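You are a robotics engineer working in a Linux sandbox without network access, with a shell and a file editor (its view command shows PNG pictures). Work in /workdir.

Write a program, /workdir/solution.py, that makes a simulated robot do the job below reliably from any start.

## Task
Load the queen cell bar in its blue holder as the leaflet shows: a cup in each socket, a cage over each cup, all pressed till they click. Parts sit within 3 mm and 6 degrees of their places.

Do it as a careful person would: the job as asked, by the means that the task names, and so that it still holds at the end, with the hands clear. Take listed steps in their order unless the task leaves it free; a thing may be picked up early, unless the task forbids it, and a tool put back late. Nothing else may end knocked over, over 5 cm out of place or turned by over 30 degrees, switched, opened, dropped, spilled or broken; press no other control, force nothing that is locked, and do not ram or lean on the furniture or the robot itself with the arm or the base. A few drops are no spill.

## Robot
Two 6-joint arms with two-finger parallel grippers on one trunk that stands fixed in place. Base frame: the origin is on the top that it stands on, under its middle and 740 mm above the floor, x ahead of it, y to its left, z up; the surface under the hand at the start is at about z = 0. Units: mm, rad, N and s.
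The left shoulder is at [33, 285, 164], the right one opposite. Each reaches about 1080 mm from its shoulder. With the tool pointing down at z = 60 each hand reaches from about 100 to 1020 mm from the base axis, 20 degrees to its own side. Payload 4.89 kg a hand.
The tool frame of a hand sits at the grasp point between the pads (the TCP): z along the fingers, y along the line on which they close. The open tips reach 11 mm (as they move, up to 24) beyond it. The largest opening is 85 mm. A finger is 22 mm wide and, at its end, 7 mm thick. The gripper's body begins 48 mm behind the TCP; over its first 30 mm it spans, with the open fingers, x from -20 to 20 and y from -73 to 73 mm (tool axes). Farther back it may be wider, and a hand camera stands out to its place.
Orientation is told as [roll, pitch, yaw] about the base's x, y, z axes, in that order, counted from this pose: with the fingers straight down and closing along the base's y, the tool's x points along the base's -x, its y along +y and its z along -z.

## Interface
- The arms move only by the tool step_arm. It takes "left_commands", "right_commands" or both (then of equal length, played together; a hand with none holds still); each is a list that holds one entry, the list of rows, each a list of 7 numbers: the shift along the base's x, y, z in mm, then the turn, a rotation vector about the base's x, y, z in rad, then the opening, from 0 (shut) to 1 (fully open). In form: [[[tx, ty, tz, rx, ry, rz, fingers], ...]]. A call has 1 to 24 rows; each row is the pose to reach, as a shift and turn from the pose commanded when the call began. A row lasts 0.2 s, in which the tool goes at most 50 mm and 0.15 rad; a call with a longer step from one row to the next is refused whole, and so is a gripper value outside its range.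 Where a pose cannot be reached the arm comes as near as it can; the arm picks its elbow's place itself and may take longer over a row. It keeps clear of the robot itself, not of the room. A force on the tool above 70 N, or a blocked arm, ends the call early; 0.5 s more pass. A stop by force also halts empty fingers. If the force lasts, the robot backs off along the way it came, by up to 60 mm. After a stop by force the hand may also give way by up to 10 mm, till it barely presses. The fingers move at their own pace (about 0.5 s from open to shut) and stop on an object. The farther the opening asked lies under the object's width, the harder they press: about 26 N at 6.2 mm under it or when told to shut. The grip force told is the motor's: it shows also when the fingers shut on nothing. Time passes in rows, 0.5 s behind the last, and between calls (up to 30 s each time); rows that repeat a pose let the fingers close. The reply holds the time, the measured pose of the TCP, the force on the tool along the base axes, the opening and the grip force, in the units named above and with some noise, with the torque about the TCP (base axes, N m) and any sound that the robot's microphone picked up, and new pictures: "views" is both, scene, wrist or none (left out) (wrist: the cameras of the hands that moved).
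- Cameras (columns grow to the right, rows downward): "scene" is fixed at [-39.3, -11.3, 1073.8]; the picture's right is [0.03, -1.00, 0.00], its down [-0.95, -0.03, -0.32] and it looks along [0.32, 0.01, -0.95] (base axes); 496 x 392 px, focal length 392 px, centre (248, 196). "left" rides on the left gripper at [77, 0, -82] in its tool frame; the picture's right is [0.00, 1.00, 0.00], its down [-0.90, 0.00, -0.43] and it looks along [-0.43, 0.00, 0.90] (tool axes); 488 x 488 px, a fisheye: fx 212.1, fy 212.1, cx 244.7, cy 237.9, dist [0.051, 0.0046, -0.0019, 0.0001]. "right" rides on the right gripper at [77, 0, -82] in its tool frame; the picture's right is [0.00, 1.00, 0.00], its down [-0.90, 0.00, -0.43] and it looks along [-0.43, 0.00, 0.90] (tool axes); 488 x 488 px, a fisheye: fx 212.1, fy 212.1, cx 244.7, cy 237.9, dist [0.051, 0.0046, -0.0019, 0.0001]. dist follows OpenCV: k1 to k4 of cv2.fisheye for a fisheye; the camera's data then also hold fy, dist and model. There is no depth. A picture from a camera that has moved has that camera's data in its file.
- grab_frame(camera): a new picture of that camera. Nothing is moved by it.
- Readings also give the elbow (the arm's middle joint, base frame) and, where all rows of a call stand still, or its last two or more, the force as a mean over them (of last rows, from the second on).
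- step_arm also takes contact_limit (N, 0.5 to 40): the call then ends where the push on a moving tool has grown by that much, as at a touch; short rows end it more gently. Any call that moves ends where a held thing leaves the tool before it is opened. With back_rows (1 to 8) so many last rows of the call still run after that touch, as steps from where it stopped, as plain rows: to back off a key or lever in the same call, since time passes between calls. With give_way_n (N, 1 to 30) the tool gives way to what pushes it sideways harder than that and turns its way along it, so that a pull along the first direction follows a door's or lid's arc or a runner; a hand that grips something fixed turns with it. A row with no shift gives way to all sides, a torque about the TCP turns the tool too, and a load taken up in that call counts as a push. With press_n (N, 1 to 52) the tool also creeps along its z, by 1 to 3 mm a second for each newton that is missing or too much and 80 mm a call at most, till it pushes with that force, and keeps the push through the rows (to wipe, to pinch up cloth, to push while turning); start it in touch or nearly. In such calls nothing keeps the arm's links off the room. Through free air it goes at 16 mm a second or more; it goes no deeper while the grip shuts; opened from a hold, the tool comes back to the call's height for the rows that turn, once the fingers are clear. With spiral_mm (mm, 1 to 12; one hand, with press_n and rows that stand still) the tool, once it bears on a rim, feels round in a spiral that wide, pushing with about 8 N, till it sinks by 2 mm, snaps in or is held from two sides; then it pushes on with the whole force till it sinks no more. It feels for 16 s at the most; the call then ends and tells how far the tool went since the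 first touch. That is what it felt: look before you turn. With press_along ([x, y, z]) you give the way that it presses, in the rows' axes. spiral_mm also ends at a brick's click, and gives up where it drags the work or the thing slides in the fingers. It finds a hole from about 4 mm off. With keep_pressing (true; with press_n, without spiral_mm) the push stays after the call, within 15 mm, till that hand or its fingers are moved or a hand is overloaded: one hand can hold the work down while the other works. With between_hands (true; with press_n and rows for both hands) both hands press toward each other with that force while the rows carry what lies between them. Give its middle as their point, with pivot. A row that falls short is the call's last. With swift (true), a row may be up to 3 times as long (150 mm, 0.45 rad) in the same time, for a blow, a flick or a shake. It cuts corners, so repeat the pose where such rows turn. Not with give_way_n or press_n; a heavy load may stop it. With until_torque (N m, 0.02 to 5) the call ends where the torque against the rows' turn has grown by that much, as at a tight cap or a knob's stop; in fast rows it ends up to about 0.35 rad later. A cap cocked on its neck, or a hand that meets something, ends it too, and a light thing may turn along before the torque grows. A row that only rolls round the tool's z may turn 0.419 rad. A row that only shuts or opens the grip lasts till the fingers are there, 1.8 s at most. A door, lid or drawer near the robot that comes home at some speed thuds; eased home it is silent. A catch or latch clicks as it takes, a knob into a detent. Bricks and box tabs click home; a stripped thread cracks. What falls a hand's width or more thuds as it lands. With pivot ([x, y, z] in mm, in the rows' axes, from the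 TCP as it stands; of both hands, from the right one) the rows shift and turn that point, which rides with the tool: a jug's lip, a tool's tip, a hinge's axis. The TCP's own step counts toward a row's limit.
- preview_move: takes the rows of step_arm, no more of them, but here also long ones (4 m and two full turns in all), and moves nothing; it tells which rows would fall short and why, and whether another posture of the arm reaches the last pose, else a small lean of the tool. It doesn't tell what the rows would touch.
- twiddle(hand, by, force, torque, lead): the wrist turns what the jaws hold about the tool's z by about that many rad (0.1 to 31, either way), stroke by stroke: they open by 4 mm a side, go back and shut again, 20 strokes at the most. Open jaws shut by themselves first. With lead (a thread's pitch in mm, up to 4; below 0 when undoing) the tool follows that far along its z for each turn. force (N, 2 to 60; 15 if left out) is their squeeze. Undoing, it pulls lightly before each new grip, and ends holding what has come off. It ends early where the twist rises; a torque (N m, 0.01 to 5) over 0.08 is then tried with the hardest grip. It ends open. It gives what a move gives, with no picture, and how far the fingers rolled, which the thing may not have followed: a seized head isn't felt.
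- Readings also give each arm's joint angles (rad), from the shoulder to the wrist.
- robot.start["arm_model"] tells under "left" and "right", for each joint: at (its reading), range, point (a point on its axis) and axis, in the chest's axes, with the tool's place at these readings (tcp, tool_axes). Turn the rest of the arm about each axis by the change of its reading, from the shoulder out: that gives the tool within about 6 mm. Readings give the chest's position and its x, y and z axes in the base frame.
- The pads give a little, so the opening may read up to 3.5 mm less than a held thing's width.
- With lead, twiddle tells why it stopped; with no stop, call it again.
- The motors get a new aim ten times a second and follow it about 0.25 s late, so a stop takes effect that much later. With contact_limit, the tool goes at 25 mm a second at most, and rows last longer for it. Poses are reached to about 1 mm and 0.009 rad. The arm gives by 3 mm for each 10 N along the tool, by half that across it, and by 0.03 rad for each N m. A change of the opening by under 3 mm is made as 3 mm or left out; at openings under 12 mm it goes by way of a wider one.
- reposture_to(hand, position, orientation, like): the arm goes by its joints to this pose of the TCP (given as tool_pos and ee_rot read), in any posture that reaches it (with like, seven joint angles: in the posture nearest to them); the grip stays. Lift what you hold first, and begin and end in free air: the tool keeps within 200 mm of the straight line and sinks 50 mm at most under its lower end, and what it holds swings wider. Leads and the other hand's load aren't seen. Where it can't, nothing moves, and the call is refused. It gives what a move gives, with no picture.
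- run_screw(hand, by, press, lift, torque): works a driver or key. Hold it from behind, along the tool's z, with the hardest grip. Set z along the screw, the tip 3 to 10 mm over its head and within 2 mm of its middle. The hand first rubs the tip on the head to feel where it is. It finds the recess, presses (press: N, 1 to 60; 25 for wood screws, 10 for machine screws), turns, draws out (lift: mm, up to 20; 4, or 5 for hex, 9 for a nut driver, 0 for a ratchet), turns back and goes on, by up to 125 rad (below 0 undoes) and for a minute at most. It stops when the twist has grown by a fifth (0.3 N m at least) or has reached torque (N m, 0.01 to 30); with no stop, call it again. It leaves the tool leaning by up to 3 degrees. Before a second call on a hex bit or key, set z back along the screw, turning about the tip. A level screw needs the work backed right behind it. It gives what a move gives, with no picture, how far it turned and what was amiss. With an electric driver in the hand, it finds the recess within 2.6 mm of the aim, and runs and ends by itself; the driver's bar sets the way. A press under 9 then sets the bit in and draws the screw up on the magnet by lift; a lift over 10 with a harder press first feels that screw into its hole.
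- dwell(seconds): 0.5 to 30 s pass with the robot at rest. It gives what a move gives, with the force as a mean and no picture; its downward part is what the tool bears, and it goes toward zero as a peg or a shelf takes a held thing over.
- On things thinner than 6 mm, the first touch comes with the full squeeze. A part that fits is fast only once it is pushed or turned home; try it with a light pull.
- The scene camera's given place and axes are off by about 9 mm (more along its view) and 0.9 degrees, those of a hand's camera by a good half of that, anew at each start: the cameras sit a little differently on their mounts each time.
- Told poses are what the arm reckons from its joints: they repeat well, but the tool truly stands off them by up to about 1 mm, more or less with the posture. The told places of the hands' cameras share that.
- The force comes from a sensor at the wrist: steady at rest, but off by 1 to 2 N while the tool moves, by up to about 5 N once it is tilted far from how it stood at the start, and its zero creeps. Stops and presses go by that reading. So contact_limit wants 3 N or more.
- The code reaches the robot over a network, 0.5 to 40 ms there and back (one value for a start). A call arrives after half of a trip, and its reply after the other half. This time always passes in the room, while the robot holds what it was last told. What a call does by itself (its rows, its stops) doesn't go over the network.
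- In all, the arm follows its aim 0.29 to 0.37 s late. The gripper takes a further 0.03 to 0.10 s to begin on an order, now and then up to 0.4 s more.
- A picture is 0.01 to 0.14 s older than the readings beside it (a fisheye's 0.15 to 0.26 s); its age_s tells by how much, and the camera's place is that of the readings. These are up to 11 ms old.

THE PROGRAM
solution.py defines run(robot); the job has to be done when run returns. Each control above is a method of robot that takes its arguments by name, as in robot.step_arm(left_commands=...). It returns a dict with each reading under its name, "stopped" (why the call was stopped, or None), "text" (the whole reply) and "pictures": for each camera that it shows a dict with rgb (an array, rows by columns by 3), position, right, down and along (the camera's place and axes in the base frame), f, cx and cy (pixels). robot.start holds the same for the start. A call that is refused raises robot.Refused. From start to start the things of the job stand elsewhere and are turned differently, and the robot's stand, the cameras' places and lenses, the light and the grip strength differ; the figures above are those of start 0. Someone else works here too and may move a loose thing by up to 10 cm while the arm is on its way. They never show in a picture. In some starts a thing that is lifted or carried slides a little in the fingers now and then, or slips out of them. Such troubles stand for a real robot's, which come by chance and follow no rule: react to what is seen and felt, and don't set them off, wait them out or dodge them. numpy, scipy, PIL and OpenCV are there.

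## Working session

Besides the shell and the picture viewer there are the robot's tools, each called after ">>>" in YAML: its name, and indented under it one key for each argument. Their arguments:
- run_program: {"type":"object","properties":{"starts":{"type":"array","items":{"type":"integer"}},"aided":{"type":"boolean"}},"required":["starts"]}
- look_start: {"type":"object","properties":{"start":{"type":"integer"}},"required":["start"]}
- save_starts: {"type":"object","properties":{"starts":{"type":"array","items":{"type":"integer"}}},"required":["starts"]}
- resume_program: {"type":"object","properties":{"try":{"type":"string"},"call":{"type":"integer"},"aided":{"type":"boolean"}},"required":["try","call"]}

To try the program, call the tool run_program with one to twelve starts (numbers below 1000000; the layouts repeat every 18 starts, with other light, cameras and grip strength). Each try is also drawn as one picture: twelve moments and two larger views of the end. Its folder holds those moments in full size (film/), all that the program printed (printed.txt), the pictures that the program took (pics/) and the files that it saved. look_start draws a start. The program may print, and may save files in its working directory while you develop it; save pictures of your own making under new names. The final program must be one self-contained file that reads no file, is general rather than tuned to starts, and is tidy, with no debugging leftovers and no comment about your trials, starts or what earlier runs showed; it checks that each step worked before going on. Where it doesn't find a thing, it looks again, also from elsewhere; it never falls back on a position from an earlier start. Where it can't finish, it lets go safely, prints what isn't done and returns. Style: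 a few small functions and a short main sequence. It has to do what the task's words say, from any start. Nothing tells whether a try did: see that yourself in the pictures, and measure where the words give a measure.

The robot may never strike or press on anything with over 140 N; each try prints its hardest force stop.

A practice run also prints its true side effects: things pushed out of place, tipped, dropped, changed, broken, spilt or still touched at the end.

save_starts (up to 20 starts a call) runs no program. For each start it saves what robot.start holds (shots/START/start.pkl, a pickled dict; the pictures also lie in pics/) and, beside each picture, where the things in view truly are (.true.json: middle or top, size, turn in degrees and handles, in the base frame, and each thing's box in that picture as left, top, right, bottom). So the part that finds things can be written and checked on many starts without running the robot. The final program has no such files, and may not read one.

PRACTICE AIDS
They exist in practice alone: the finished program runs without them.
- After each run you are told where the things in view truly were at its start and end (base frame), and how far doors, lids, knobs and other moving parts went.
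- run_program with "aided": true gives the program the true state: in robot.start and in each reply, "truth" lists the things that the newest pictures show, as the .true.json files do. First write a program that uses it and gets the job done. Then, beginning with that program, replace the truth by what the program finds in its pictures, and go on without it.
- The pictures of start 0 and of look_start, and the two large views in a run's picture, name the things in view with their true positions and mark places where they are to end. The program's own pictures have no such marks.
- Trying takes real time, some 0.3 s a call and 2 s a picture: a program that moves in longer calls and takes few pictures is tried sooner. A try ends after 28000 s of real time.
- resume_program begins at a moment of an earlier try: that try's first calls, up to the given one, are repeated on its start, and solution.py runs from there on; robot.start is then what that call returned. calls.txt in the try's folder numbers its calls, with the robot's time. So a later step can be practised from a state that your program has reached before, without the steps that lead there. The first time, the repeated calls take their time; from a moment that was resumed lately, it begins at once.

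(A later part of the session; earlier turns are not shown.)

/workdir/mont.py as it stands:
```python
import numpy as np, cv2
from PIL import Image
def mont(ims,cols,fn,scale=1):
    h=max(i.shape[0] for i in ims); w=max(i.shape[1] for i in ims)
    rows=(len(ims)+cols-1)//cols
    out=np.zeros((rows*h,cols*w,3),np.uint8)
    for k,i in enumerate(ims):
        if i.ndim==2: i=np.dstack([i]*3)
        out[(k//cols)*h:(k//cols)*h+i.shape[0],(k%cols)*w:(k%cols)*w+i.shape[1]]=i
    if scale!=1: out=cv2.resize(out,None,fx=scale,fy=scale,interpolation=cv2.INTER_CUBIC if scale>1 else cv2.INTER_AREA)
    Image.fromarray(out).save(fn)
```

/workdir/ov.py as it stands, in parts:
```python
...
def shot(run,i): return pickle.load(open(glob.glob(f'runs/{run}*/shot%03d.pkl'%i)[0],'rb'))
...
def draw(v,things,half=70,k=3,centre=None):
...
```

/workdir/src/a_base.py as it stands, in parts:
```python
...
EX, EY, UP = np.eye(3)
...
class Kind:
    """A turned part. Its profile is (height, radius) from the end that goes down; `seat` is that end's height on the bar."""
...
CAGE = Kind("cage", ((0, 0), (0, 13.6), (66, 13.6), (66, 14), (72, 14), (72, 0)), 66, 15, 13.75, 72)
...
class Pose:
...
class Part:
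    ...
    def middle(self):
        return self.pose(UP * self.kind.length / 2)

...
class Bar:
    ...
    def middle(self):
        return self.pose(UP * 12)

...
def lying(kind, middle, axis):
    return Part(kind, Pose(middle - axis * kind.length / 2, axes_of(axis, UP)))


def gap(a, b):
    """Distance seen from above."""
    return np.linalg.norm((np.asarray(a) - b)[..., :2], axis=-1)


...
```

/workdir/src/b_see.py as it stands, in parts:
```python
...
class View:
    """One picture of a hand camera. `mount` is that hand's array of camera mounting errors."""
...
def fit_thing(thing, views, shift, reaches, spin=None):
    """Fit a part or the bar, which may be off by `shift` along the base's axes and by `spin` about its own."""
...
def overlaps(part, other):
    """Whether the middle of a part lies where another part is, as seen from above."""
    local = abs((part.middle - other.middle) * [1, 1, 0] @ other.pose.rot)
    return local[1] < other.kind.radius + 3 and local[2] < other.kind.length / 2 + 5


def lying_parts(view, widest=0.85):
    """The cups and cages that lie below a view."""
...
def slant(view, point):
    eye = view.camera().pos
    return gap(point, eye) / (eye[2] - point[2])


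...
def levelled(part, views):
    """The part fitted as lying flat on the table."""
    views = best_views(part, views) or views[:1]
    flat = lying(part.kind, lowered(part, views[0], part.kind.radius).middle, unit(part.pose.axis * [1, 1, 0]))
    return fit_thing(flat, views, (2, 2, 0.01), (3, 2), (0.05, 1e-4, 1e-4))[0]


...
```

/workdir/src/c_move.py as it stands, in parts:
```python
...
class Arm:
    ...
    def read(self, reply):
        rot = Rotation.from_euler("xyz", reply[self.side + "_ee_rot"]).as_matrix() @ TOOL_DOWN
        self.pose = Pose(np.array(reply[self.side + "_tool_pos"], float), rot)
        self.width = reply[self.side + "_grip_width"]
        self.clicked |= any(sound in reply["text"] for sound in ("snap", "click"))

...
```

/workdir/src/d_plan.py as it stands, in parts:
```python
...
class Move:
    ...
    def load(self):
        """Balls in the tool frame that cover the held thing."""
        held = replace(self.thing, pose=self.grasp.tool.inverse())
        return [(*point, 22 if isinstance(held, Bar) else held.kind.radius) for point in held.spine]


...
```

```bash
cd /workdir; cat src/e_job.py src/dev.py; cat edit.py lg.sh ov.py t_pair.py moved.py
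```

```text
class Bench:
    """What the robot knows of the table."""

    def __init__(self, robot):
        self.arms = [Arm(robot, "right"), Arm(robot, "left")]
        self.fixed = [post(flat_pose(10, 0, 0), 50, 110)] + [post(flat_pose(*arm.base[:2], 0), 80, 110) for arm in self.arms]
        self.holder = self.bar = None
        self.leaflet, self.woodwork, self.loose, self.seated, self.tried = [], [], [], [], []
        self.surveys, self.surveyed, self.bar_seated = 0, False, False

    def obstacles(self, without=None):
        things = [thing for thing in (self.bar, *self.loose, *self.seated) if thing not in (None, without)]
        return Obstacles(self.fixed + self.leaflet + self.woodwork + [block for thing in things for block in blocks_of(thing)])

    def park(self, but=None):
        for arm in self.arms:
            if arm is not but and np.linalg.norm(arm.pose.pos - arm.rest.pos) > 20:
                arm.move(*route(arm, self.obstacles(), arm.pose, arm.rest))

    def travel(self, arm, goal):
        self.park(but=arm)
        arm.move(*route(arm, self.obstacles(), arm.pose, goal), pace=30.0 if arm.task else 45.0)

    def views_from(self, arm, poses):
        arm.opening, views = 85.0, []
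        for pose in poses:
            self.travel(arm, pose)
            views.append(arm.look())
        return views

    def masks(self, view, part):
        """Whether what looks like a part is rather the bar, what stands on it, or the leaflet."""
        blocks = self.leaflet + [block for thing in (self.bar, *self.seated) for block in blocks_of(thing)]
        sight = np.linspace(view.camera().pos, part.middle, 60)
        return Obstacles(blocks).clearance(np.column_stack([sight, np.zeros(60)])) < 0

    def update_parts(self, views):
        """Replace what is known of the loose parts below these views by what the views show."""
        below = [part for part in self.loose if all(shows_whole(v, part) and slant(v, part.middle) < 0.8 for v in views)]
        seen = [part for view in views for part in lying_parts(view) if not self.masks(view, part)]
        parts = []
        for part, match in sorted((located(part, views) for part in below + seen), key=lambda found: -found[1]):
            if match > 0.4 and not any(overlaps(part, other) for other in parts):
                log("   part", part.kind.name, part.middle, part.pose.axis, round(match, 2))
                parts.append(part)
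        rest = [part for part in self.loose if part not in below and not any(overlaps(part, new) for new in parts)]
        self.loose = rest + parts
        self.loose = rest + [levelled(part, views) if self.on_table(part) else part for part in parts]

    def on_table(self, part):
        """Whether a part lies on the table alone, leaning on nothing."""
        beneath = np.column_stack([part.spine[:, :2], np.zeros((5, 2))])
        return self.obstacles(part).clearance(beneath) > 4 or part.spine[:, 2].max() < part.kind.radius + 4


# ---------------------------------------------------------------- looking

def lookout(target, offset, yaw, tilt=0.0):
    """The tool pose that has the target at this offset from the camera, which looks down with a tilt."""
    rot = turn(UP * yaw) @ turn(EY * (0.4445 - tilt)) @ TOOL_DOWN
    return Pose(target - rot @ (CAMERA_PLACE + CAMERA_AXES @ offset), rot)


def overview(bench):
    """Views of the whole table; each time they are taken with the cameras turned another way."""
    views, yaw = [], (0, 0.9, -0.9)[bench.surveys % 3]
    bench.surveys += 1
    for arm in bench.arms:
        spots = [(x, 25 + y * arm.sign, 218.0) for x, y in ((487, 355), (310, 355), (267, 115), (487, 115))]
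        views += bench.views_from(arm, [Pose(np.array(spot), turn(UP * yaw) @ TOOL_DOWN) for spot in spots])
    return views


def calibrate(bench, arm, holder):
    """Find how the hand's camera sits on its mount, and the holder's exact place, from four views of the holder."""
    spots = ((0, 0, 190), (-60, -np.pi / 2, 190), (0, 0, 270), (60, np.pi / 2, 190))
    views = bench.views_from(arm, [lookout(holder([0, y * arm.sign, 15]), UP * distance, yaw * arm.sign, 0.25)
                                   for y, yaw, distance in spots])
    blueness = [view.rgb[..., 2] - view.rgb[..., 0] for view in views]
    pose, match = fit(holder, holder_outline, views, blueness, (10, 10, 0.5, 1e-3, 1e-3, 0.05), (14, 8, 4, 2, 2), arm.mount)
    log("calibrated", arm.side, pose.pos, arm.mount, match)
    if match < 0.5:
        raise Lost("the holder's outline was not found")
    return pose


def survey(bench):
    views = overview(bench)
    if not bench.holder:
        rough = find_holder(Mosaic(views))
        if not rough:
            raise Lost("the holder was not found")
        left, right = (calibrate(bench, arm, rough) for arm in bench.arms[::-1])
        bench.holder = Pose((left.pos + right.pos) / 2 * [1, 1, 0], left.rot)
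        bench.fixed += [box_block(bench.holder, box) for box in (PLATE, *SUPPORTS, *POCKETS)]
    mosaic = Mosaic(views)
    leaflet, bar = find_leaflet(mosaic), bench.bar.pose if bench.bar_seated else find_bar(mosaic)
    if not bar:
        raise Lost("the bar was not found")
    bench.bar, bench.leaflet, bench.loose = Bar(bar), [leaflet_block(leaflet)] if leaflet else bench.leaflet, []
    bench.woodwork = find_woodwork(mosaic, bench.holder, [])
    bench.update_parts(views)
    bench.woodwork, bench.surveyed = find_woodwork(mosaic, bench.holder, bench.loose), True
    log("surveyed", len(bench.loose), "bar", bar.pos, "leaflet", leaflet and leaflet.pos, [(b.pose.pos[:2], b.top) for b in bench.woodwork if b.top != 22])


def close_views(bench, arm, thing, near):
    """Two close views of a thing, with the tool turned as like the pose `near` as can be."""
    obstacles, distance = bench.obstacles(), 200 if isinstance(thing, Bar) else 160
    pairs = [[lookout(thing.middle, np.array([side, ahead, distance + more]), yaw) for side in (-40, 40)]
             for more in (0, 40, 80) for ahead in (-25, -70) for yaw in np.radians(range(0, 360, 20))]
    pairs.sort(key=lambda pair: angle_between(pair[0], near) + pair[0].pos[2] / 80 + gap(pair[0].pos, thing.middle) / 60)
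    bench.park(but=arm)
    clear = (pair for pair in pairs if all(room(arm, obstacles, pose, (85,), 25) > 20 for pose in pair))
    for first, second in itertools.islice(clear, 20):
        if arm.can_follow(route(arm, obstacles, arm.pose, first) + route(arm, obstacles, first, second)):
            return bench.views_from(arm, [first, second])
    raise Setback("there is no place to look from")


def inspect(bench, arm, thing, near):
    """Look closely at a thing and at the parts round it; returns the thing as it lies now."""
    views = close_views(bench, arm, thing, near)
    if isinstance(thing, Bar):
        bench.bar, match = located(thing, views, (0, 12, 22, 30))
        log("bar", bench.bar.pose.pos, bench.bar.pose.rot[:, 1], match)
        if match < 0.6:
            raise Lost("the bar is not where it was")
    bench.update_parts(views)
    if isinstance(thing, Bar):
        return bench.bar
    for part in sorted(bench.loose, key=lambda part: gap(part.middle, thing.middle)):
        if part.kind is thing.kind and gap(part.middle, thing.middle) < 25:
            return part
    raise Lost(f"a {thing.kind.name} is not where it was")


# ---------------------------------------------------------------- handling

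def best_move(bench, candidates):
    """The best of these moves that its arm can really follow."""
    obstacles = bench.obstacles()
    for move in sorted(candidates, key=lambda move: -move.merit)[:20]:
        arm, pick, place = move.arm, move.thing.pose * move.grasp.tool, move.goal * move.grasp.tool
        bench.park(but=arm)
        if arm.can_follow(route(arm, obstacles, arm.pose, pick) + route(arm, obstacles, pick, place)):
            log("move", arm.side, round(move.merit, 1), move.thing.middle, "tool", pick.axis, pick.rot[:, 0], "to", move.goal.pos, place.axis, move.grasp.opening)
            return move
        bench.tried.append(pick)
    return None


def take(bench, things, grasps, goals, least):
    """Pick up the best placed of these things so that it can be brought to one of its goals.

    Returns the move that has begun, or None if none of the things can be got at.
    """
    def choose(arms, things, least):
        options = [(thing, grasps(thing), goals(thing)) for thing in things]
        return best_move(bench, [move for arm in arms for option in options for move in moves(bench, arm, *option, least)])

    move = choose(bench.arms, things, least)
    if move:
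        thing = inspect(bench, move.arm, move.thing, move.thing.pose * move.grasp.tool)
        move = choose([move.arm], [thing], least - 1)
        if not move:
            raise Setback("on a closer look there is no room for the fingers")
        pick_up(bench, move)
    return move


def pick_up(bench, move):
    arm, grasp = move.arm, move.grasp
    tool, tip = move.thing.pose * grasp.tool, UP * finger_depth(grasp.width)
    bench.tried.append(tool)
    arm.opening = grasp.opening
    bench.travel(arm, tool.shifted(UP * 35))
    arm.settle(tool.shifted(UP * 35), tip, 1.0)
    if arm.lower(arm.pose(tip)[2] - tool(tip)[2] - 2, 5, 3) and arm.pose(tip)[2] > tool(tip)[2] + 4:
        raise Lost("the fingers met something on the way down")
    arm.settle(tool, tip, 0.5)
    log("  at grasp", arm.pose(tip) - tool(tip))
    arm.grip(grasp.width - 8)
    log("  gripped", arm.width)
    if not -4 < arm.width - grasp.width < 2:
        arm.grip(grasp.opening)
        raise Setback("the fingers did not close on the thing")
    arm.task = move
    if move.thing in bench.loose:
        bench.loose.remove(move.thing)


def let_go(arm):
    grasp, arm.task = arm.task.grasp, None
    arm.grip(grasp.width + 8)
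    arm.move(arm.pose.shifted(UP * 75), pace=15.0)


def lay_down(bench, arm, goal):
    """Lay the held thing on the table."""
    move = arm.task
    bench.travel(arm, goal.shifted(UP * 20) * move.grasp.tool)
    arm.lower(24, 4, 1.5)
    let_go(arm)
    if isinstance(move.thing, Part):
        bench.loose.append(Part(move.thing.kind, goal))


def insert(bench, move, above):
    """Lower the held thing into its place; where it lands on a rim, feel round for the way in."""
    arm, foot = move.arm, move.grasp.tool.inverse().pos
    start = move.goal.shifted(UP * above) * move.grasp.tool
    bench.travel(arm, start)
    arm.settle(start, foot)
    for last in (False, False, True):
        arm.lower(max(arm.pose(foot)[2] - move.goal.pos[2], 0) + 2, 7, 1.5)
        log("  down", arm.pose(foot) - move.goal.pos)
        if arm.pose(foot)[2] - move.goal.pos[2] < (4.5 if last else 3):
            return let_go(arm)
        if not last:
            arm.feel_round()
    raise Setback("it would not go in")


def press_home(bench, arm, part):
    """Press a part that stands in its place till it clicks.

    Returns how far it then stands proud: 0 once it is home, and below 0 if it is not there.
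    """
    def feel_top():
        arm.lower(arm.pose(tip)[2] - top[2] + 4, 4)
        log("  top", arm.pose(tip) - top, arm.clicked)
        return arm.pose(tip)[2] - top[2]

    top, tip = part.spine[-1], UP * finger_depth(0)
    above = Pose(top + tip + UP * 14, TOOL_DOWN)
    above = Pose(above.pos, above.rot @ turn(UP * (np.clip(arm.twist(arm.pose), -2, 2) - arm.twist(above))))
    arm.opening = 0.0
    bench.travel(arm, above.shifted(UP * 30))
    arm.move(above, pace=15.0)
    arm.settle(above, tip, 1.0)
    proud = feel_top()
    for force in (24, 24, 34):
        if not -2 < proud < 11:
            break
        arm.push(force if proud < 3 else 10)
        proud = feel_top()
        if -2 < proud < 1.5 and (arm.clicked or force > 30):
            proud, arm.clicked = 0, False
            break
    arm.move(above.shifted(UP * 30))
    return proud


def free_places(bench, part):
    """Poses on free table nearby in which a part lies well for being set in its socket."""
    obstacles, kind = bench.obstacles(), part.kind
    spots = [np.array([x, y, 0.0]) for x in range(190, 461, 15) for y in range(-380, 381, 15)]
    spots = [spot for spot in spots if all(gap(spot, arm.base) > 230 for arm in bench.arms)]
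    spots.sort(key=lambda spot: gap(spot, part.middle) / 15 - min(obstacles.clearance(np.array([[*spot, 0]])), 75))
    places, grasp = [], setting_grasps(kind)[0]
    while spots and len(places) < 14:
        for yaw in np.radians(range(0, 360, 30)):
            pose = lying(kind, spots[0] + UP * (kind.radius + 1), heading(yaw)).pose
            if any(room(arm, obstacles, pose * grasp.tool, (grasp.opening + 20,), 9) > 5.5 for arm in bench.arms):
                places.append(pose)
        spots = [spot for spot in spots if gap(spot, spots[0]) > 70]
    return places


def make_way(bench, wanted, movable=True):
    """Move one of the wanted things, or else a part that lies close to them, to a free place."""
    close = [part for part in bench.loose if part not in wanted
             and any(gap(part.middle, thing.spine).min() < 70 for thing in wanted)]
    own = wanted if movable else []
    for parts, least in ((own, 2), (close, 2), (own, -1), (close, -1), (own, -5)):
        move = take(bench, parts, lambda part: shifting_grasps(part.kind), lambda part: free_places(bench, part), least)
        if move:
            return lay_down(bench, move.arm, move.goal)
    raise Lost("nothing can be got at")


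# ---------------------------------------------------------------- the job

def seat_bar(bench):
    on_holder = [part for part in bench.loose if (abs(bench.holder.inverse()(part.spine))[:, :2] < [45, 150]).all(1).any()]
    if on_holder:
        return make_way(bench, on_holder)
    seats = [bench.holder * flat_pose(0, 0, yaw, BAR_SEAT) for yaw in (0, np.pi)]
    move = take(bench, [bench.bar], lambda bar: bar_grasps(), lambda bar: seats, 2)
    if not move:
        return make_way(bench, [bench.bar], movable=False)
    insert(bench, move, 20)
    bench.bar = Bar(move.goal)
    bar = inspect(bench, move.arm, bench.bar, move.arm.pose)
    if np.linalg.norm(bar.spine - Bar(move.goal).spine, axis=1).max() > 3:
        raise Setback("the bar does not sit in the holder")
    bench.bar, bench.bar_seated = Bar(seats[0]), True
    return True


def set_part(bench, kind, socket):
    seats = [bench.bar.pose * flat_pose(*socket[:2], yaw, kind.seat) for yaw in np.radians(range(0, 360, 20))]
    parts, seated = [part for part in bench.loose if part.kind is kind], Part(kind, seats[0])
    missing = len(parts) + sum(part.kind is kind for part in bench.seated) < len(SOCKETS)
    if not missing or press_home(bench, bench.arms[int(seated.middle[1] > 0)], seated) != 0:
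        if not parts:
            raise Lost(f"no {kind.name} is in sight")
        move = take(bench, parts, lambda part: setting_grasps(kind) if part.level else [], lambda part: seats, 2)
        if not move:
            return make_way(bench, parts)
        insert(bench, move, 13 if kind is CUP else 40)
        proud = press_home(bench, move.arm, seated)
        if proud > 0:
            pick_up(bench, replace(move, thing=Part(kind, move.goal.shifted(UP * proud))))
            lay_down(bench, move.arm, move.thing.pose)
        if proud != 0:
            raise Lost(f"the {kind.name} did not click home")
    bench.seated.append(seated)
    return True


def withdraw(bench):
    """Put back whatever is held, and lift the hands clear."""
    for arm in bench.arms:
        try:
            if arm.task:
                lay_down(bench, arm, arm.task.thing.pose)
        except Setback:
            bench.surveyed = False
            if arm.task:
                arm.lower(arm.pose.pos[2], 4, 4)
                let_go(arm)
        if arm.pose.pos[2] < 80:
            arm.move(at_height(arm.pose, 130), pace=20.0)


def achieve(bench, step, *arguments):
    """Repeat a step till it tells that it is done, recovering from setbacks."""
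    patience = 24
    while patience > 0:
        patience -= 1
        try:
            withdraw(bench)
            if not bench.surveyed:
                survey(bench)
            if step(bench, *arguments):
                return True
        except Setback as setback:
            print("Trying again:", setback)
            log("SETBACK", setback)
            if isinstance(setback, Lost):
                bench.surveyed, patience = False, patience - 3
    return False


def run(robot):
    bench = Bench(robot)
    steps = [("the bar", seat_bar)]
    steps += [(f"{kind.name} {number}", set_part, kind, socket)
              for kind in (CUP, CAGE) for number, socket in enumerate(SOCKETS, 1)]
    while steps and achieve(bench, *steps[0][1:]):
        log("DONE", steps[0][0])
        steps.pop(0)
    with contextlib.suppress(Setback):
        withdraw(bench)
        bench.park()
    print("Not done: " + ", ".join(step[0] for step in steps) if steps else "The cell bar is loaded.")


import builtins, pickle, time, traceback, os
_log = open("log.txt", "w")
np.set_printoptions(precision=2, suppress=True, linewidth=200)
def log(*a):
    builtins.print(*a, file=_log, flush=True)
_shots = []
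def bench_truth(arm): return arm.robot.last_truth or []
_look = Arm.look
def _dev_look(self):
    v = _look(self)
    _shots.append(dict(pic=v.lens, p=v.tool.pos, R=v.tool.rot, w=self.width, side=self.side, mount=self.mount.copy(), truth=getattr(self.robot, "last_truth", None)))
    pickle.dump(_shots[-1], open("shot%03d.pkl" % (len(_shots) - 1), "wb"))
    log("  shot", len(_shots) - 1, self.side, v.tool.pos, "cpu %.0f" % time.process_time())
    return v
Arm.look = _dev_look
class Spy:
    def __init__(s, r): s.r = r; s.start = r.start; s.Refused = r.Refused; s.n = 0; s.last_truth = None
    def __getattr__(s, name):
        f = getattr(s.r, name)
        def call(**kw):
            s.n += 1
            o = f(**kw)
            if "truth" in o and name == "grab_frame": s.last_truth = o["truth"]
            if name == "preview_move":
                if "every row is in reach" not in o["text"]: log("  #%d preview" % s.n, o["text"][:150].replace("\n", " "))
            elif name != "grab_frame":
                side = "left" if "left_commands" in kw else "right"
                ex = [l for l in o["text"].split("\n") if not l.startswith(("hardest", "stops so far", "left_", "right_", "time", "chest", "left joints", "right joints"))]
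                opts = {k: v for k, v in kw.items() if "commands" not in k}
                if ex or opts or o["stopped"]:
                    log("  #%d t%.0f" % (s.n, o["time"]), opts, o[side + "_tool_pos"], "F", o[side + "_contact_force"], "w", o[side + "_grip_width"], ex)
            return o
        return call
_run = run
def run(robot):
    try:
        _run(Spy(robot))
    except Exception:
        log(traceback.format_exc()); builtins.print(traceback.format_exc()[-200:])
def sub(fn, old, new):
    s=open(fn).read(); assert s.count(old)==1,(fn,old,s.count(old)); open(fn,'w').write(s.replace(old,new))
def between(fn,a,b,new):
    s=open(fn).read(); i=s.index(a); j=s.index(b,i) if b else len(s); open(fn,'w').write(s[:i]+new+s[j:])
A,B,C,D,E=('src/%s.py'%n for n in('a_base','b_see','c_move','d_plan','e_job'))
#!/bin/sh
# short form of a run's log
grep -v "shot\|   part\|contact_limit\|at grasp\|gripped\|press_n': [123]" runs/$1/log.txt | sed 's/; the commanded pose.*//; s/  */ /g' | cut -c1-${2:-170}
import sys,re,glob,pickle
log=lambda *a:0
exec(''.join(open(f'src/{f}.py').read() for f in('a_base','b_see','c_move','d_plan')))
from mont import mont
np.set_printoptions(precision=2,suppress=True,linewidth=170)
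def shot(run,i): return pickle.load(open(glob.glob(f'runs/{run}*/shot%03d.pkl'%i)[0],'rb'))
def view(s): return View(s['pic'],Pose(s['p'],s['R']),s['w'],s['mount'])
def holds(run):
    L=open(glob.glob(f'runs/{run}*/log.txt')[0]).read().split('\n'); out=[]
    for i,l in enumerate(L):
        if l.startswith('  hold'):
            s=shot(run,int([k for k in L[:i] if k.startswith('  shot')][-1].split()[1])); a,b=re.findall(r'\[(.*?)\]',l.split('grasp')[1])[:2]
            g=Pose(np.array(a.split(),float),turn(np.array(b.split(','),float)))
            v=view(s); v.tool=Pose(np.zeros(3),np.eye(3)); v.clear[:]=True
            out.append((v,Bar(g.inverse()) if s['w']>32 else Part(CUP if s['w']<20 else CAGE,g.inverse()),s))
    return out
def draw(v,things,half=70,k=3,centre=None):
    u,w=(v.project(things[0].middle) if centre is None else np.array(centre)).astype(int)
    im=np.pad(v.rgb,((half,half),(half,half),(0,0)))[w:w+2*half,u:u+2*half]
    im=cv2.resize((255*(im.clip(0,255)/255)**0.7).astype(np.uint8),None,fx=k,fy=k,interpolation=cv2.INTER_CUBIC)
    for t,c in zip(things,((255,0,255),(0,255,255))):
        eye=t.pose.inverse()(v.camera().pos)
        pts=bar_outline(eye)[0] if isinstance(t,Bar) else turned_outline(t.kind.profile,eye,t.kind.colour_change)[0]
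        for p in (v.project(t.pose(pts))-[u-half,w-half]+.5)*k-.5: cv2.circle(im,tuple(np.round(p).astype(int).tolist()),1,c,-1)
    return im
if __name__=='__main__':
    H=holds(sys.argv[1]); ids=[int(a) for a in sys.argv[2:]]
    mont([draw(H[i][0],[H[i][1]],half=80 if H[i][1].kind is CAGE else 48,k=2.5 if H[i][1].kind is CAGE else 4.17) for i in ids],3,'v/a.png')
import sys; args=sys.argv[1:]; sys.argv=['x']
exec(open('ov.py').read().split("if __name__")[0])
run=args[0]; S=[shot(run,int(i)) for i in args[1:]]; V=[view(s) for s in S]
print([(t['name'][-4:],t['centre'],t['yaw']) for t in S[0]['truth'] if t['name'] in('roller cage','queen cell cup')])
P=[p for v in V for p in lying_parts(v)]
for p in P:
    q,m=located(p,V); print(p.kind.name,p.middle,p.pose.axis,'->',q.middle,q.pose.axis,round(m,2))
mont([s['pic']['rgb'] for s in S],2,'v/a.png',1.5)
import sys,glob,pickle,numpy as np
for run in sys.argv[1:]:
    known={}; prev=None
    for f in sorted(glob.glob(run+'/shot*.pkl')):
        s=pickle.load(open(f,'rb'))
        for t in s['truth'] or []:
            if t['name'] in('roller cage','queen cell cup'): continue
            c=np.array(t['centre']); k=t['name']
            if k in known and np.linalg.norm(known[k][0]-c)>3 and not(k=='cell bar' and c[2]>20) and 'rest' not in k and 'frame' not in k:
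                print(run,k,known[k][0],known[k][2],'->',c,t['yaw'],'between',known[k][1],'and',f[-7:-4],s['side'],s['p'].round(),'prev',prev)
            known[k]=(c,f[-7:-4],t['yaw'])
        prev=(s['side'],s['p'].round())
```

```bash
cd /workdir; ls runs | tail -40; python - <<'E'
import pickle,glob
s=pickle.load(open(glob.glob('runs/018_start23*/shot040.pkl')[0],'rb'))
for t in s['truth']: print(t)
E
```

```text
002_start1
003_start0
004_start0
005_start1
005_start10
005_start12
005_start13
005_start14
005_start15
005_start16
005_start17
005_start3
005_start9
006_start8
007_start8
008_start8
009_start8
010_start8
011_start4
011_start8
012_start0
012_start12
012_start15
012_start17
012_start8
012_start9
013_start0
014_start0
015_start0
016_start8
017_start15
018_start19
018_start20
018_start23
018_start24
018_start25
018_start29
{'name': 'cell bar', 'centre': [340.0, 40.0, 34.0], 'size': [240.0, 36.0, 23.0], 'yaw': -90.0, 'tilt': 0, 'foot_top_z': [22.0, 45.0]}
{'name': 'queen cell cup', 'centre': [340.0, 85.0, 55.0], 'size': [17.0, 17.0, 33.0], 'yaw': 20.0, 'tilt': 0, 'foot_top_z': [38.0, 71.0]}
{'name': 'roller cage', 'centre': [459.0, -99.0, 14.0], 'size': [28.0, 28.0, 72.0], 'yaw': -121.0, 'tilt': 90, 'foot_top_z': [0.0, 28.0]}
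{'name': 'queen cell cup', 'centre': [340.0, 130.0, 55.0], 'size': [17.0, 17.0, 33.0], 'yaw': 26.0, 'tilt': 0, 'foot_top_z': [38.0, 71.0]}
{'name': 'roller cage', 'centre': [228.0, -250.0, 14.0], 'size': [28.0, 28.0, 72.0], 'yaw': -107.0, 'tilt': 90, 'foot_top_z': [0.0, 28.0]}
{'name': 'queen cell cup', 'centre': [340.0, -5.0, 55.0], 'size': [17.0, 17.0, 33.0], 'yaw': 81.0, 'tilt': 0, 'foot_top_z': [38.0, 71.0]}
{'name': 'roller cage', 'centre': [340.0, -50.0, 73.0], 'size': [28.0, 28.0, 72.0], 'yaw': 80.0, 'tilt': 0, 'foot_top_z': [37.0, 109.0]}
{'name': 'queen cell cup', 'centre': [340.0, 40.0, 55.0], 'size': [17.0, 17.0, 33.0], 'yaw': -179.0, 'tilt': 0, 'foot_top_z': [38.0, 71.0]}
{'name': 'roller cage', 'centre': [233.0, -305.0, 14.0], 'size': [28.0, 28.0, 72.0], 'yaw': -162.0, 'tilt': 90, 'foot_top_z': [-3.0, 31.0]}
{'name': 'queen cell cup', 'centre': [340.0, -50.0, 55.0], 'size': [17.0, 17.0, 33.0], 'yaw': 76.0, 'tilt': 0, 'foot_top_z': [38.0, 71.0]}
{'name': 'roller cage', 'centre': [459.0, -212.0, 14.0], 'size': [28.0, 28.0, 72.0], 'yaw': -180.0, 'tilt': 90, 'foot_top_z': [0.0, 28.0]}
{'name': 'cage rack', 'centre': [330.0, -224.0, 11.0], 'size': [150.0, 110.0, 22.0], 'yaw': -91.0, 'tilt': 0, 'foot_top_z': [0.0, 22.0]}
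{'name': 'frame bottom bar', 'centre': [370.0, 625.0, 25.0], 'size': [206.0, 25.0, 10.0], 'yaw': -90.0, 'tilt': 0, 'foot_top_z': [20.0, 30.0]}
{'name': 'bar rest', 'centre': [340.0, 625.0, 10.0], 'size': [180.0, 110.0, 20.0], 'yaw': -90.0, 'tilt': 0, 'foot_top_z': [0.0, 20.0]}
{'name': 'cup rack', 'centre': [340.0, 305.0, 10.0], 'size': [150.0, 110.0, 20.0], 'yaw': -90.0, 'tilt': 0, 'foot_top_z': [0.0, 20.0]}
```

```bash
cd /workdir; cat t_loc.py; cat sim.py; grep -n "74\.\|gripped" runs/018_start25*/log.txt | head -30
```

```text
from t_det import *
for st in map(int,sys.argv[1:]):
    S,V,M=load(st); o=calib(st,S,V,M); TT=truth(st); T=[t for t in TT if t['name'] in('roller cage','queen cell cup')]
    bar=[t for t in TT if t['name']=='cell bar'][0]; bp=flat_pose(*bar['centre'][:2],np.radians(bar['yaw']-90)).inverse()
    t0=time.time(); g=[p for v in V[:8] for p in lying_parts(v)]; t1=time.time()
    f=sorted([located(p,V) for p in g],key=lambda x:-x[1]); parts=[]
    for p,m in f:
        l=abs(bp(p.middle))
        if l[0]<18 and l[1]<120: continue
        if not any(overlaps(p,q) for q,_ in parts): parts.append((p,m))
    out=[]
    for p,m in parts:
        d=[np.linalg.norm(p.middle-t['centre']) if p.kind.name in t['name'] else 99 for t in T]; t=T[int(np.argmin(d))]
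        out.append('%s%.2f:%.0f/%.0f'%(p.kind.name[1],m,gap(p.middle,t['centre']),p.middle[2]-t['centre'][2]))
    mo=Mosaic(V[:8])
    print(st,'%.0f+%.0fs'%(t1-t0,time.time()-t1),len(T),' '.join(out),[(*b.pose.pos[:2].astype(int).tolist(),) for b in find_woodwork(mo,o['left'][0]) if b.top==45])
"""Planner-only dry run on the true layouts (random part directions)."""
import sys,json,pickle,time
VERB='-v' in sys.argv
log=(lambda *a:print(*a)) if VERB else (lambda *a:0)
exec(''.join(open(f'src/{f}.py').read() for f in('a_base','b_see','c_move','d_plan','e_job')))
np.set_printoptions(precision=1,suppress=True,linewidth=170)
def things(s):
    th={}
    for c in ['scene','left','right']:
        for t in json.load(open(f'shots/{s}/pics/000_{c}.true.json'))['things']: th[(t['name'],tuple(t['centre']))]=t
    import glob,os
    extra=[pickle.load(open(f,'rb')) for f in sorted(glob.glob(f'runs/01[12]_start{s}/shot00[0-7].pkl'))]
    if os.path.exists(f'data/s{s}.pkl'):
        d=pickle.load(open(f'data/s{s}.pkl','rb')); extra+=d if isinstance(d,list) else []
    for e in extra:
        for t in (e.get('truth') if isinstance(e,dict) else None) or []:
            if not any(k[0]==t['name'] and gap(np.array(k[1]),t['centre'])<15 for k in th): th[(t['name'],tuple(t['centre']))]=t
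    return list(th.values())
def build(s,seed):
    rng=np.random.default_rng(seed); T=things(s)
    class R: start=pickle.load(open(f'shots/{s}/start.pkl','rb')); Refused=KeyError
    b=Bench(R); get=lambda n:[t for t in T if t['name']==n]
    fp=lambda t,d=90:flat_pose(*t['centre'][:2],np.radians(t['yaw']+d))
    if not get('cell bar') or not get('cage rack'): return None
    H=[(t['centre'][0],t['centre'][1]+d) for n,d in(('cup rack',-265),('cage rack',265)) for t in get(n) if t['centre'][0] in(290,340) and t['centre'][1]+d in(-10,40,90)]
    if not H: H=[{10:(290,90),16:(290,40),2:(340,40)}.get(s,(290,40))]
    if not get('cup rack'): T.append(dict(name='cup rack',centre=[H[0][0],H[0][1]+265,10],yaw=-90))
    b.holder=flat_pose(*H[0],0)
    b.fixed+=[box_block(b.holder,box) for box in (PLATE,*SUPPORTS,*POCKETS)]
    b.leaflet=[leaflet_block(fp(get('cell bar leaflet')[0])*flat_pose(-96.5,0,0))]
    cr=fp(get('cage rack')[0])
    b.woodwork=[Block(fp(get('cup rack')[0]),55,75,20),Block(cr,55,75,10)]+[Block(flat_pose(*p[:2],0),11,11,22,11) for p in cr(np.array(RACK_SPOTS))]
    b.bar=Bar(fp(get('cell bar')[0]))
    for t in get('queen cell cup')+get('roller cage'):
        k=CUP if 'cup' in t['name'] else CAGE; m=np.array(t['centre'],float)
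        if m[2]<k.radius+2: m[2]=k.radius
        opts=[lying(k,m,heading(np.radians(t['yaw']+a))) for a in rng.permutation([0,90,180,270])]
        def cl(p):
            pts=p.pose([(0,y*k.radius,z*k.length) for y in(-.8,0,.8) for z in(0,.25,.5,.75,1)])
            return min(b.obstacles().clearance(np.column_stack([pts,np.zeros(len(pts))])),1)
        b.loose.append(max(opts,key=cl))
    while sum(p.kind is CUP for p in b.loose)<5: b.loose.append(lying(CUP,np.array([230,470,8.5]),EX))
    b.surveyed=True
    return b
def _step(self,poses,**o): self.pose=poses[-1]
Arm.step=_step; Arm.can_follow=lambda s,w:True; Arm.look=lambda s:None
def _grip(s,o): s.opening=o; s.width=o+8
Arm.grip=_grip
def survey(b): b.surveyed=True
def inspect(b,arm,thing,near): close_views(b,arm,thing,near); return thing
def press_home(b,arm,p): return 0
stats=[]
_ld=lay_down
def lay_down(b,arm,goal):
    m=arm.task; stats.append('%s%.0f'%(m.thing.kind.name[:2],m.merit)); _ld(b,arm,goal.shifted(UP*(m.thing.kind.radius-goal.pos[2])))
if __name__=='__main__':
  seed=int(sys.argv[1])
  for s in [int(a) for a in sys.argv[2:] if a!='-v'] or range(18):
    b=build(s,seed)
    if not b: print(s,'incomplete'); continue
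    t=time.time(); stats.clear()
    steps=[("bar",seat_bar)]+[(f"{k.name}{n}",set_part,k,so) for k in(CUP,CAGE) for n,so in enumerate(SOCKETS,1)]
    import io
    with contextlib.redirect_stdout(sys.stdout if VERB else io.StringIO()):
        while steps and achieve(b,*steps[0][1:]): steps.pop(0); stats.append('|')
    print(s,'FAILED '+steps[0][0] if steps else 'ok',' '.join(stats),'%.0fs'%(time.time()-t),[(p.middle,p.pose.axis) for p in b.loose if steps and steps[0][0][:2]==p.kind.name[:2]],flush=True)
39:  gripped 17.2
49:  gripped 36.0
66:  gripped 17.2
83:  gripped 17.2
100:  gripped 17.2
110:  gripped 16.8
126:  gripped 17.2
135:  gripped 16.8
151:  gripped 17.2
161:  gripped 17.2
180:  gripped 27.6
197:  gripped 27.6
215:  gripped 27.2
224:  gripped 26.8
259:  gripped 27.6
276:  gripped 74.0
285:  gripped 72.0
294:  gripped 26.8
```

```bash
cd /workdir; cat > t_cage.py <<'E'
"""Errors of the close-view fits against truth, on all stored aided runs."""
import sys,glob,pickle,re,os
from multiprocessing import Pool
log=lambda *a:0
exec(''.join(open(f'src/{f}.py').read() for f in('a_base','b_see','c_move','d_plan')))
np.set_printoptions(precision=1,suppress=True,linewidth=170)
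def view(s): return View(s['pic'],Pose(s['p'],s['R']),s['w'],s['mount'])
def pairs():
    out=[]
    for run in sorted(glob.glob('runs/01[2-9]_*')+glob.glob('runs/02*')):
        F=sorted(glob.glob(run+'/shot*.pkl'))
        S=[pickle.load(open(f,'rb')) for f in F]
        for i in range(len(S)-1):
            a,b=S[i],S[i+1]
            if a['truth'] and a['side']==b['side'] and abs(np.linalg.norm(a['p']-b['p'])-80)<4 and abs(a['R']-b['R']).max()<0.03 and abs(a['mount']).max()>0 and a['w']>80:
                out.append((F[i],F[i+1]))
    return out
def work(pair):
    cv2.setNumThreads(1)
    S=[pickle.load(open(f,'rb')) for f in pair]; V=[view(s) for s in S]
    T=[t for t in S[0]['truth'] if t['name'] in('roller cage','queen cell cup') and t['tilt']>45]
    seen=[p for v in V for p in lying_parts(v)]
    parts=[]
    for part,match in sorted((located(p,V) for p in seen),key=lambda f:-f[1]):
        if match>0.4 and not any(overlaps(part,o) for o,_ in parts): parts.append((part,match))
    out=[]
    for p,m in parts:
        c=[t for t in T if p.kind.name in t['name'] and gap(p.middle,t['centre'])<25]
        if not c: continue
        t=min(c,key=lambda t:gap(p.middle,t['centre']))
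        if t['centre'][2]>p.kind.radius+1.5: continue
        q=levelled(p,V); e=q.middle-t['centre']; ax=q.pose.axis
        yaw=(np.degrees(np.arctan2(ax[1],ax[0]))-t['yaw']+45)%90-45
        out.append((pair[0][5:-4],p.kind.name,m,e@ax,e@np.cross(UP,ax),p.middle[2]-t['centre'][2],yaw,max(slant(v,q.middle) for v in V),q.pose.pos,q.pose.rot,np.array(t['centre'])))
    return out
if __name__=='__main__':
    if not os.path.exists('pairs.pkl'): pickle.dump(pairs(),open('pairs.pkl','wb'))
    P=pickle.load(open('pairs.pkl','rb')); print(len(P))
    with Pool(os.cpu_count()) as pool: R=[r for o in pool.map(work,P) for r in o]
    pickle.dump(R,open('fits.pkl','wb'))
    for k in('cup','cage'):
        for name,sel in(('near',lambda r:r[7]<0.6),('far',lambda r:r[7]>=0.6)):
            X=np.array([r[2:8] for r in R if r[1]==k and sel(r)])
            print(k,name,len(X),'match,axial,lateral,z,yaw,slant: mean',X.mean(0).round(2).tolist(),'sd',X.std(0).round(2).tolist(),'n>3:',(abs(X[:,1])>3).sum())
    for r in R:
        if (abs(r[3])>3 or abs(r[4])>2.5) and r[7]<0.8: print(r[0],r[1],np.array(r[2:8]),r[10])
E
nproc; time python t_cage.py
```

```text
2
232
cup near 108 match,axial,lateral,z,yaw,slant: mean [0.92, -0.04, -0.05, 0.53, 0.09, 0.32] sd [0.05, 0.51, 0.45, 0.73, 0.44, 0.09] n>3: 0
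cup far 51 match,axial,lateral,z,yaw,slant: mean [0.88, 0.24, 0.16, 0.42, 0.03, 0.82] sd [0.06, 0.93, 0.79, 1.53, 1.08, 0.16] n>3: 0
cage near 100 match,axial,lateral,z,yaw,slant: mean [0.81, -0.76, 0.1, -0.16, 0.11, 0.34] sd [0.06, 1.47, 0.52, 0.95, 0.49, 0.1] n>3: 5
cage far 74 match,axial,lateral,z,yaw,slant: mean [0.85, -0.59, -0.1, 0.09, 0.06, 0.85] sd [0.1, 2.31, 1.78, 2.16, 1.46, 0.16] n>3: 8
012_start15/shot085 cage [0.7 5.5 0.8 1.3 0.3 0.4] [ 460. -276.   14.]
012_start8/shot060 cage [ 0.8  5.4 -0.2  0.4 -0.4  0.3] [380. 126.  14.]
012_start9/shot016 cage [ 0.9  6.7  0.3 -0.9  1.7  0.7] [373. -36.  14.]
012_start9/shot069 cage [ 0.8 -0.4  7.4  5.6  1.2  0.7] [373. -36.  14.]
018_start23/shot040 cage [ 0.7  5.9  0.2  1.5 -0.1  0.4] [ 233. -305.   14.]
018_start24/shot020 cage [ 0.8  4.6  1.1  2.5 -0.1  0.7] [449.  65.  14.]
018_start25/shot016 cage [ 0.7  5.8 -0.3  0.1  0.2  0.6] [380.  40.  14.]
018_start25/shot020 cage [0.8 6.  0.3 5.5 0.6 0.6] [380.  40.  14.]
018_start25/shot059 cage [ 0.7 -4.4 -1.6 -3.6  0.5  0.5] [438. -68.  14.]
real	3m5.235s
user	5m44.946s
sys	0m2.407s
```

```bash
cd /workdir; cat > t_rect.py <<'E'
"""Rectified strips of cages (at their true place) for a look at the ends."""
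import sys; args=sys.argv[1:]; sys.argv=['x']
exec(open('ov.py').read().split("if __name__")[0])
R=pickle.load(open('fits.pkl','rb'))
C=[r for r in R if r[1]=='cage' and r[7]<0.6]
bad=[r for r in C if abs(r[3])>3]; good=[r for r in C if abs(r[3])<3][::14]
ims=[]
for r in (bad+good)[:9]:
    run,i=r[0].split('/shot')
    fitp=Part(CAGE,Pose(r[8],r[9])); tp=lying(CAGE,r[10]*[1,1,0]+UP*14,fitp.pose.axis)
    v=view(shot(run,int(i)))
    ims.append(draw(v,[tp],half=64,k=4))
    print(r[0],np.array(r[2:8]))
mont(ims,3,'v/a.png')
E
python t_rect.py
```

```text
012_start15/shot085 [0.74 5.46 0.8  1.29 0.35 0.38]
012_start8/shot060 [ 0.78  5.4  -0.17  0.36 -0.4   0.27]
018_start23/shot040 [ 0.73  5.87  0.16  1.53 -0.06  0.38]
018_start25/shot016 [ 0.69  5.79 -0.27  0.05  0.25  0.56]
018_start25/shot059 [ 0.7  -4.36 -1.61 -3.59  0.52  0.54]
012_start0/shot054 [ 0.7  -0.99 -0.34  0.05 -0.09  0.31]
012_start15/shot078 [ 0.8   0.2  -0.77  0.7  -0.22  0.27]
012_start8/shot040 [ 0.8  -0.91  0.43  0.09 -0.56  0.29]
012_start9/shot080 [ 0.72 -1.15  0.62  0.18 -0.13  0.27]
```

View /workdir/v/a.png

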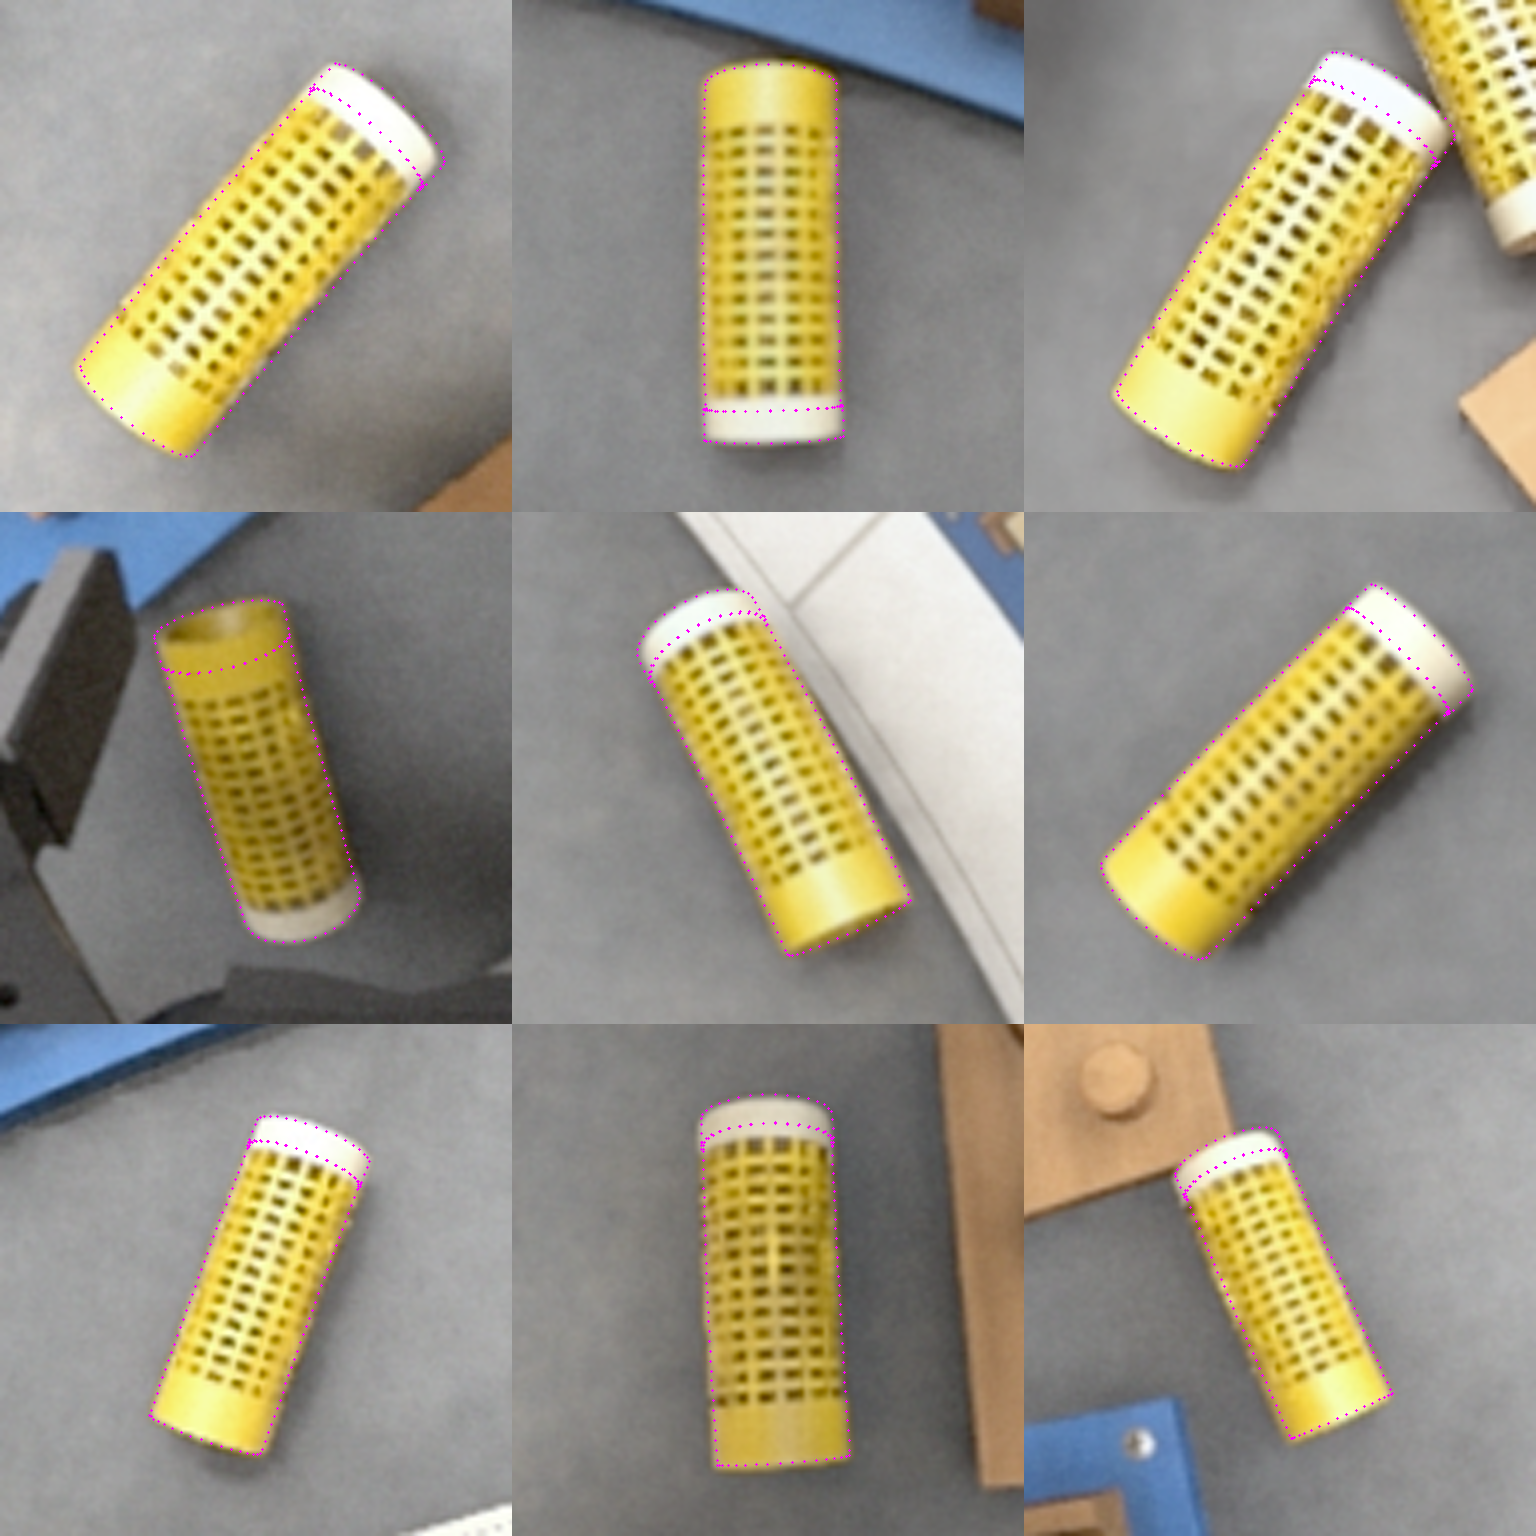

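```bash
cd /workdir; cat > t_cap.py <<'E'
import sys; args=sys.argv[1:]; sys.argv=['x']
exec(open('ov.py').read().split("if __name__")[0])
R=pickle.load(open('fits.pkl','rb'))
C=[r for r in R if r[1]=='cage' and r[7]<0.5 and abs(r[3])<3][::2]
res={}
for r in C:
    run,i=r[0].split('/shot'); V=[view(shot(run,int(i)+k)) for k in(0,1)]
    for h in (62,63,63.5,64,65):
      for rad in (13.6,14):
        CAGE=Kind("cage", ((0, 0), (0, rad), (h, rad), (h, 14), (72, 14), (72, 0)), h, 15, 13.75, 72)
        tp=lying(CAGE,r[10]*[1,1,0]+UP*14,r[9][:,2])
        q,m=fit_thing(tp,V,(3,3,1.5),(5,3,2)); e=q.middle-r[10]
        res.setdefault((h,rad),[]).append((m,e@q.pose.axis,e[2]))
for k,v in res.items(): print(k,np.mean(v,0),np.std(v,0))
E
time python t_cap.py
```

```text
(62, 13.6) [0.79 0.61 0.52] [0.06 0.64 0.54]
(62, 14) [ 0.75  0.72 -0.26] [0.06 0.65 0.51]
(63, 13.6) [0.89 0.32 0.45] [0.05 0.51 0.43]
(63, 14) [ 0.86  0.41 -0.22] [0.06 0.51 0.41]
(63.5, 13.6) [0.94 0.09 0.32] [0.03 0.48 0.4 ]
(63.5, 14) [ 0.9   0.18 -0.32] [0.04 0.48 0.38]
(64, 13.6) [ 0.94 -0.12  0.15] [0.03 0.48 0.39]
(64, 14) [ 0.9  -0.03 -0.47] [0.05 0.47 0.39]
(65, 13.6) [ 0.92 -0.55 -0.19] [0.04 0.46 0.43]
(65, 14) [ 0.88 -0.48 -0.85] [0.05 0.45 0.42]
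real	0m9.194s
user	0m9.297s
sys	0m0.076s
```

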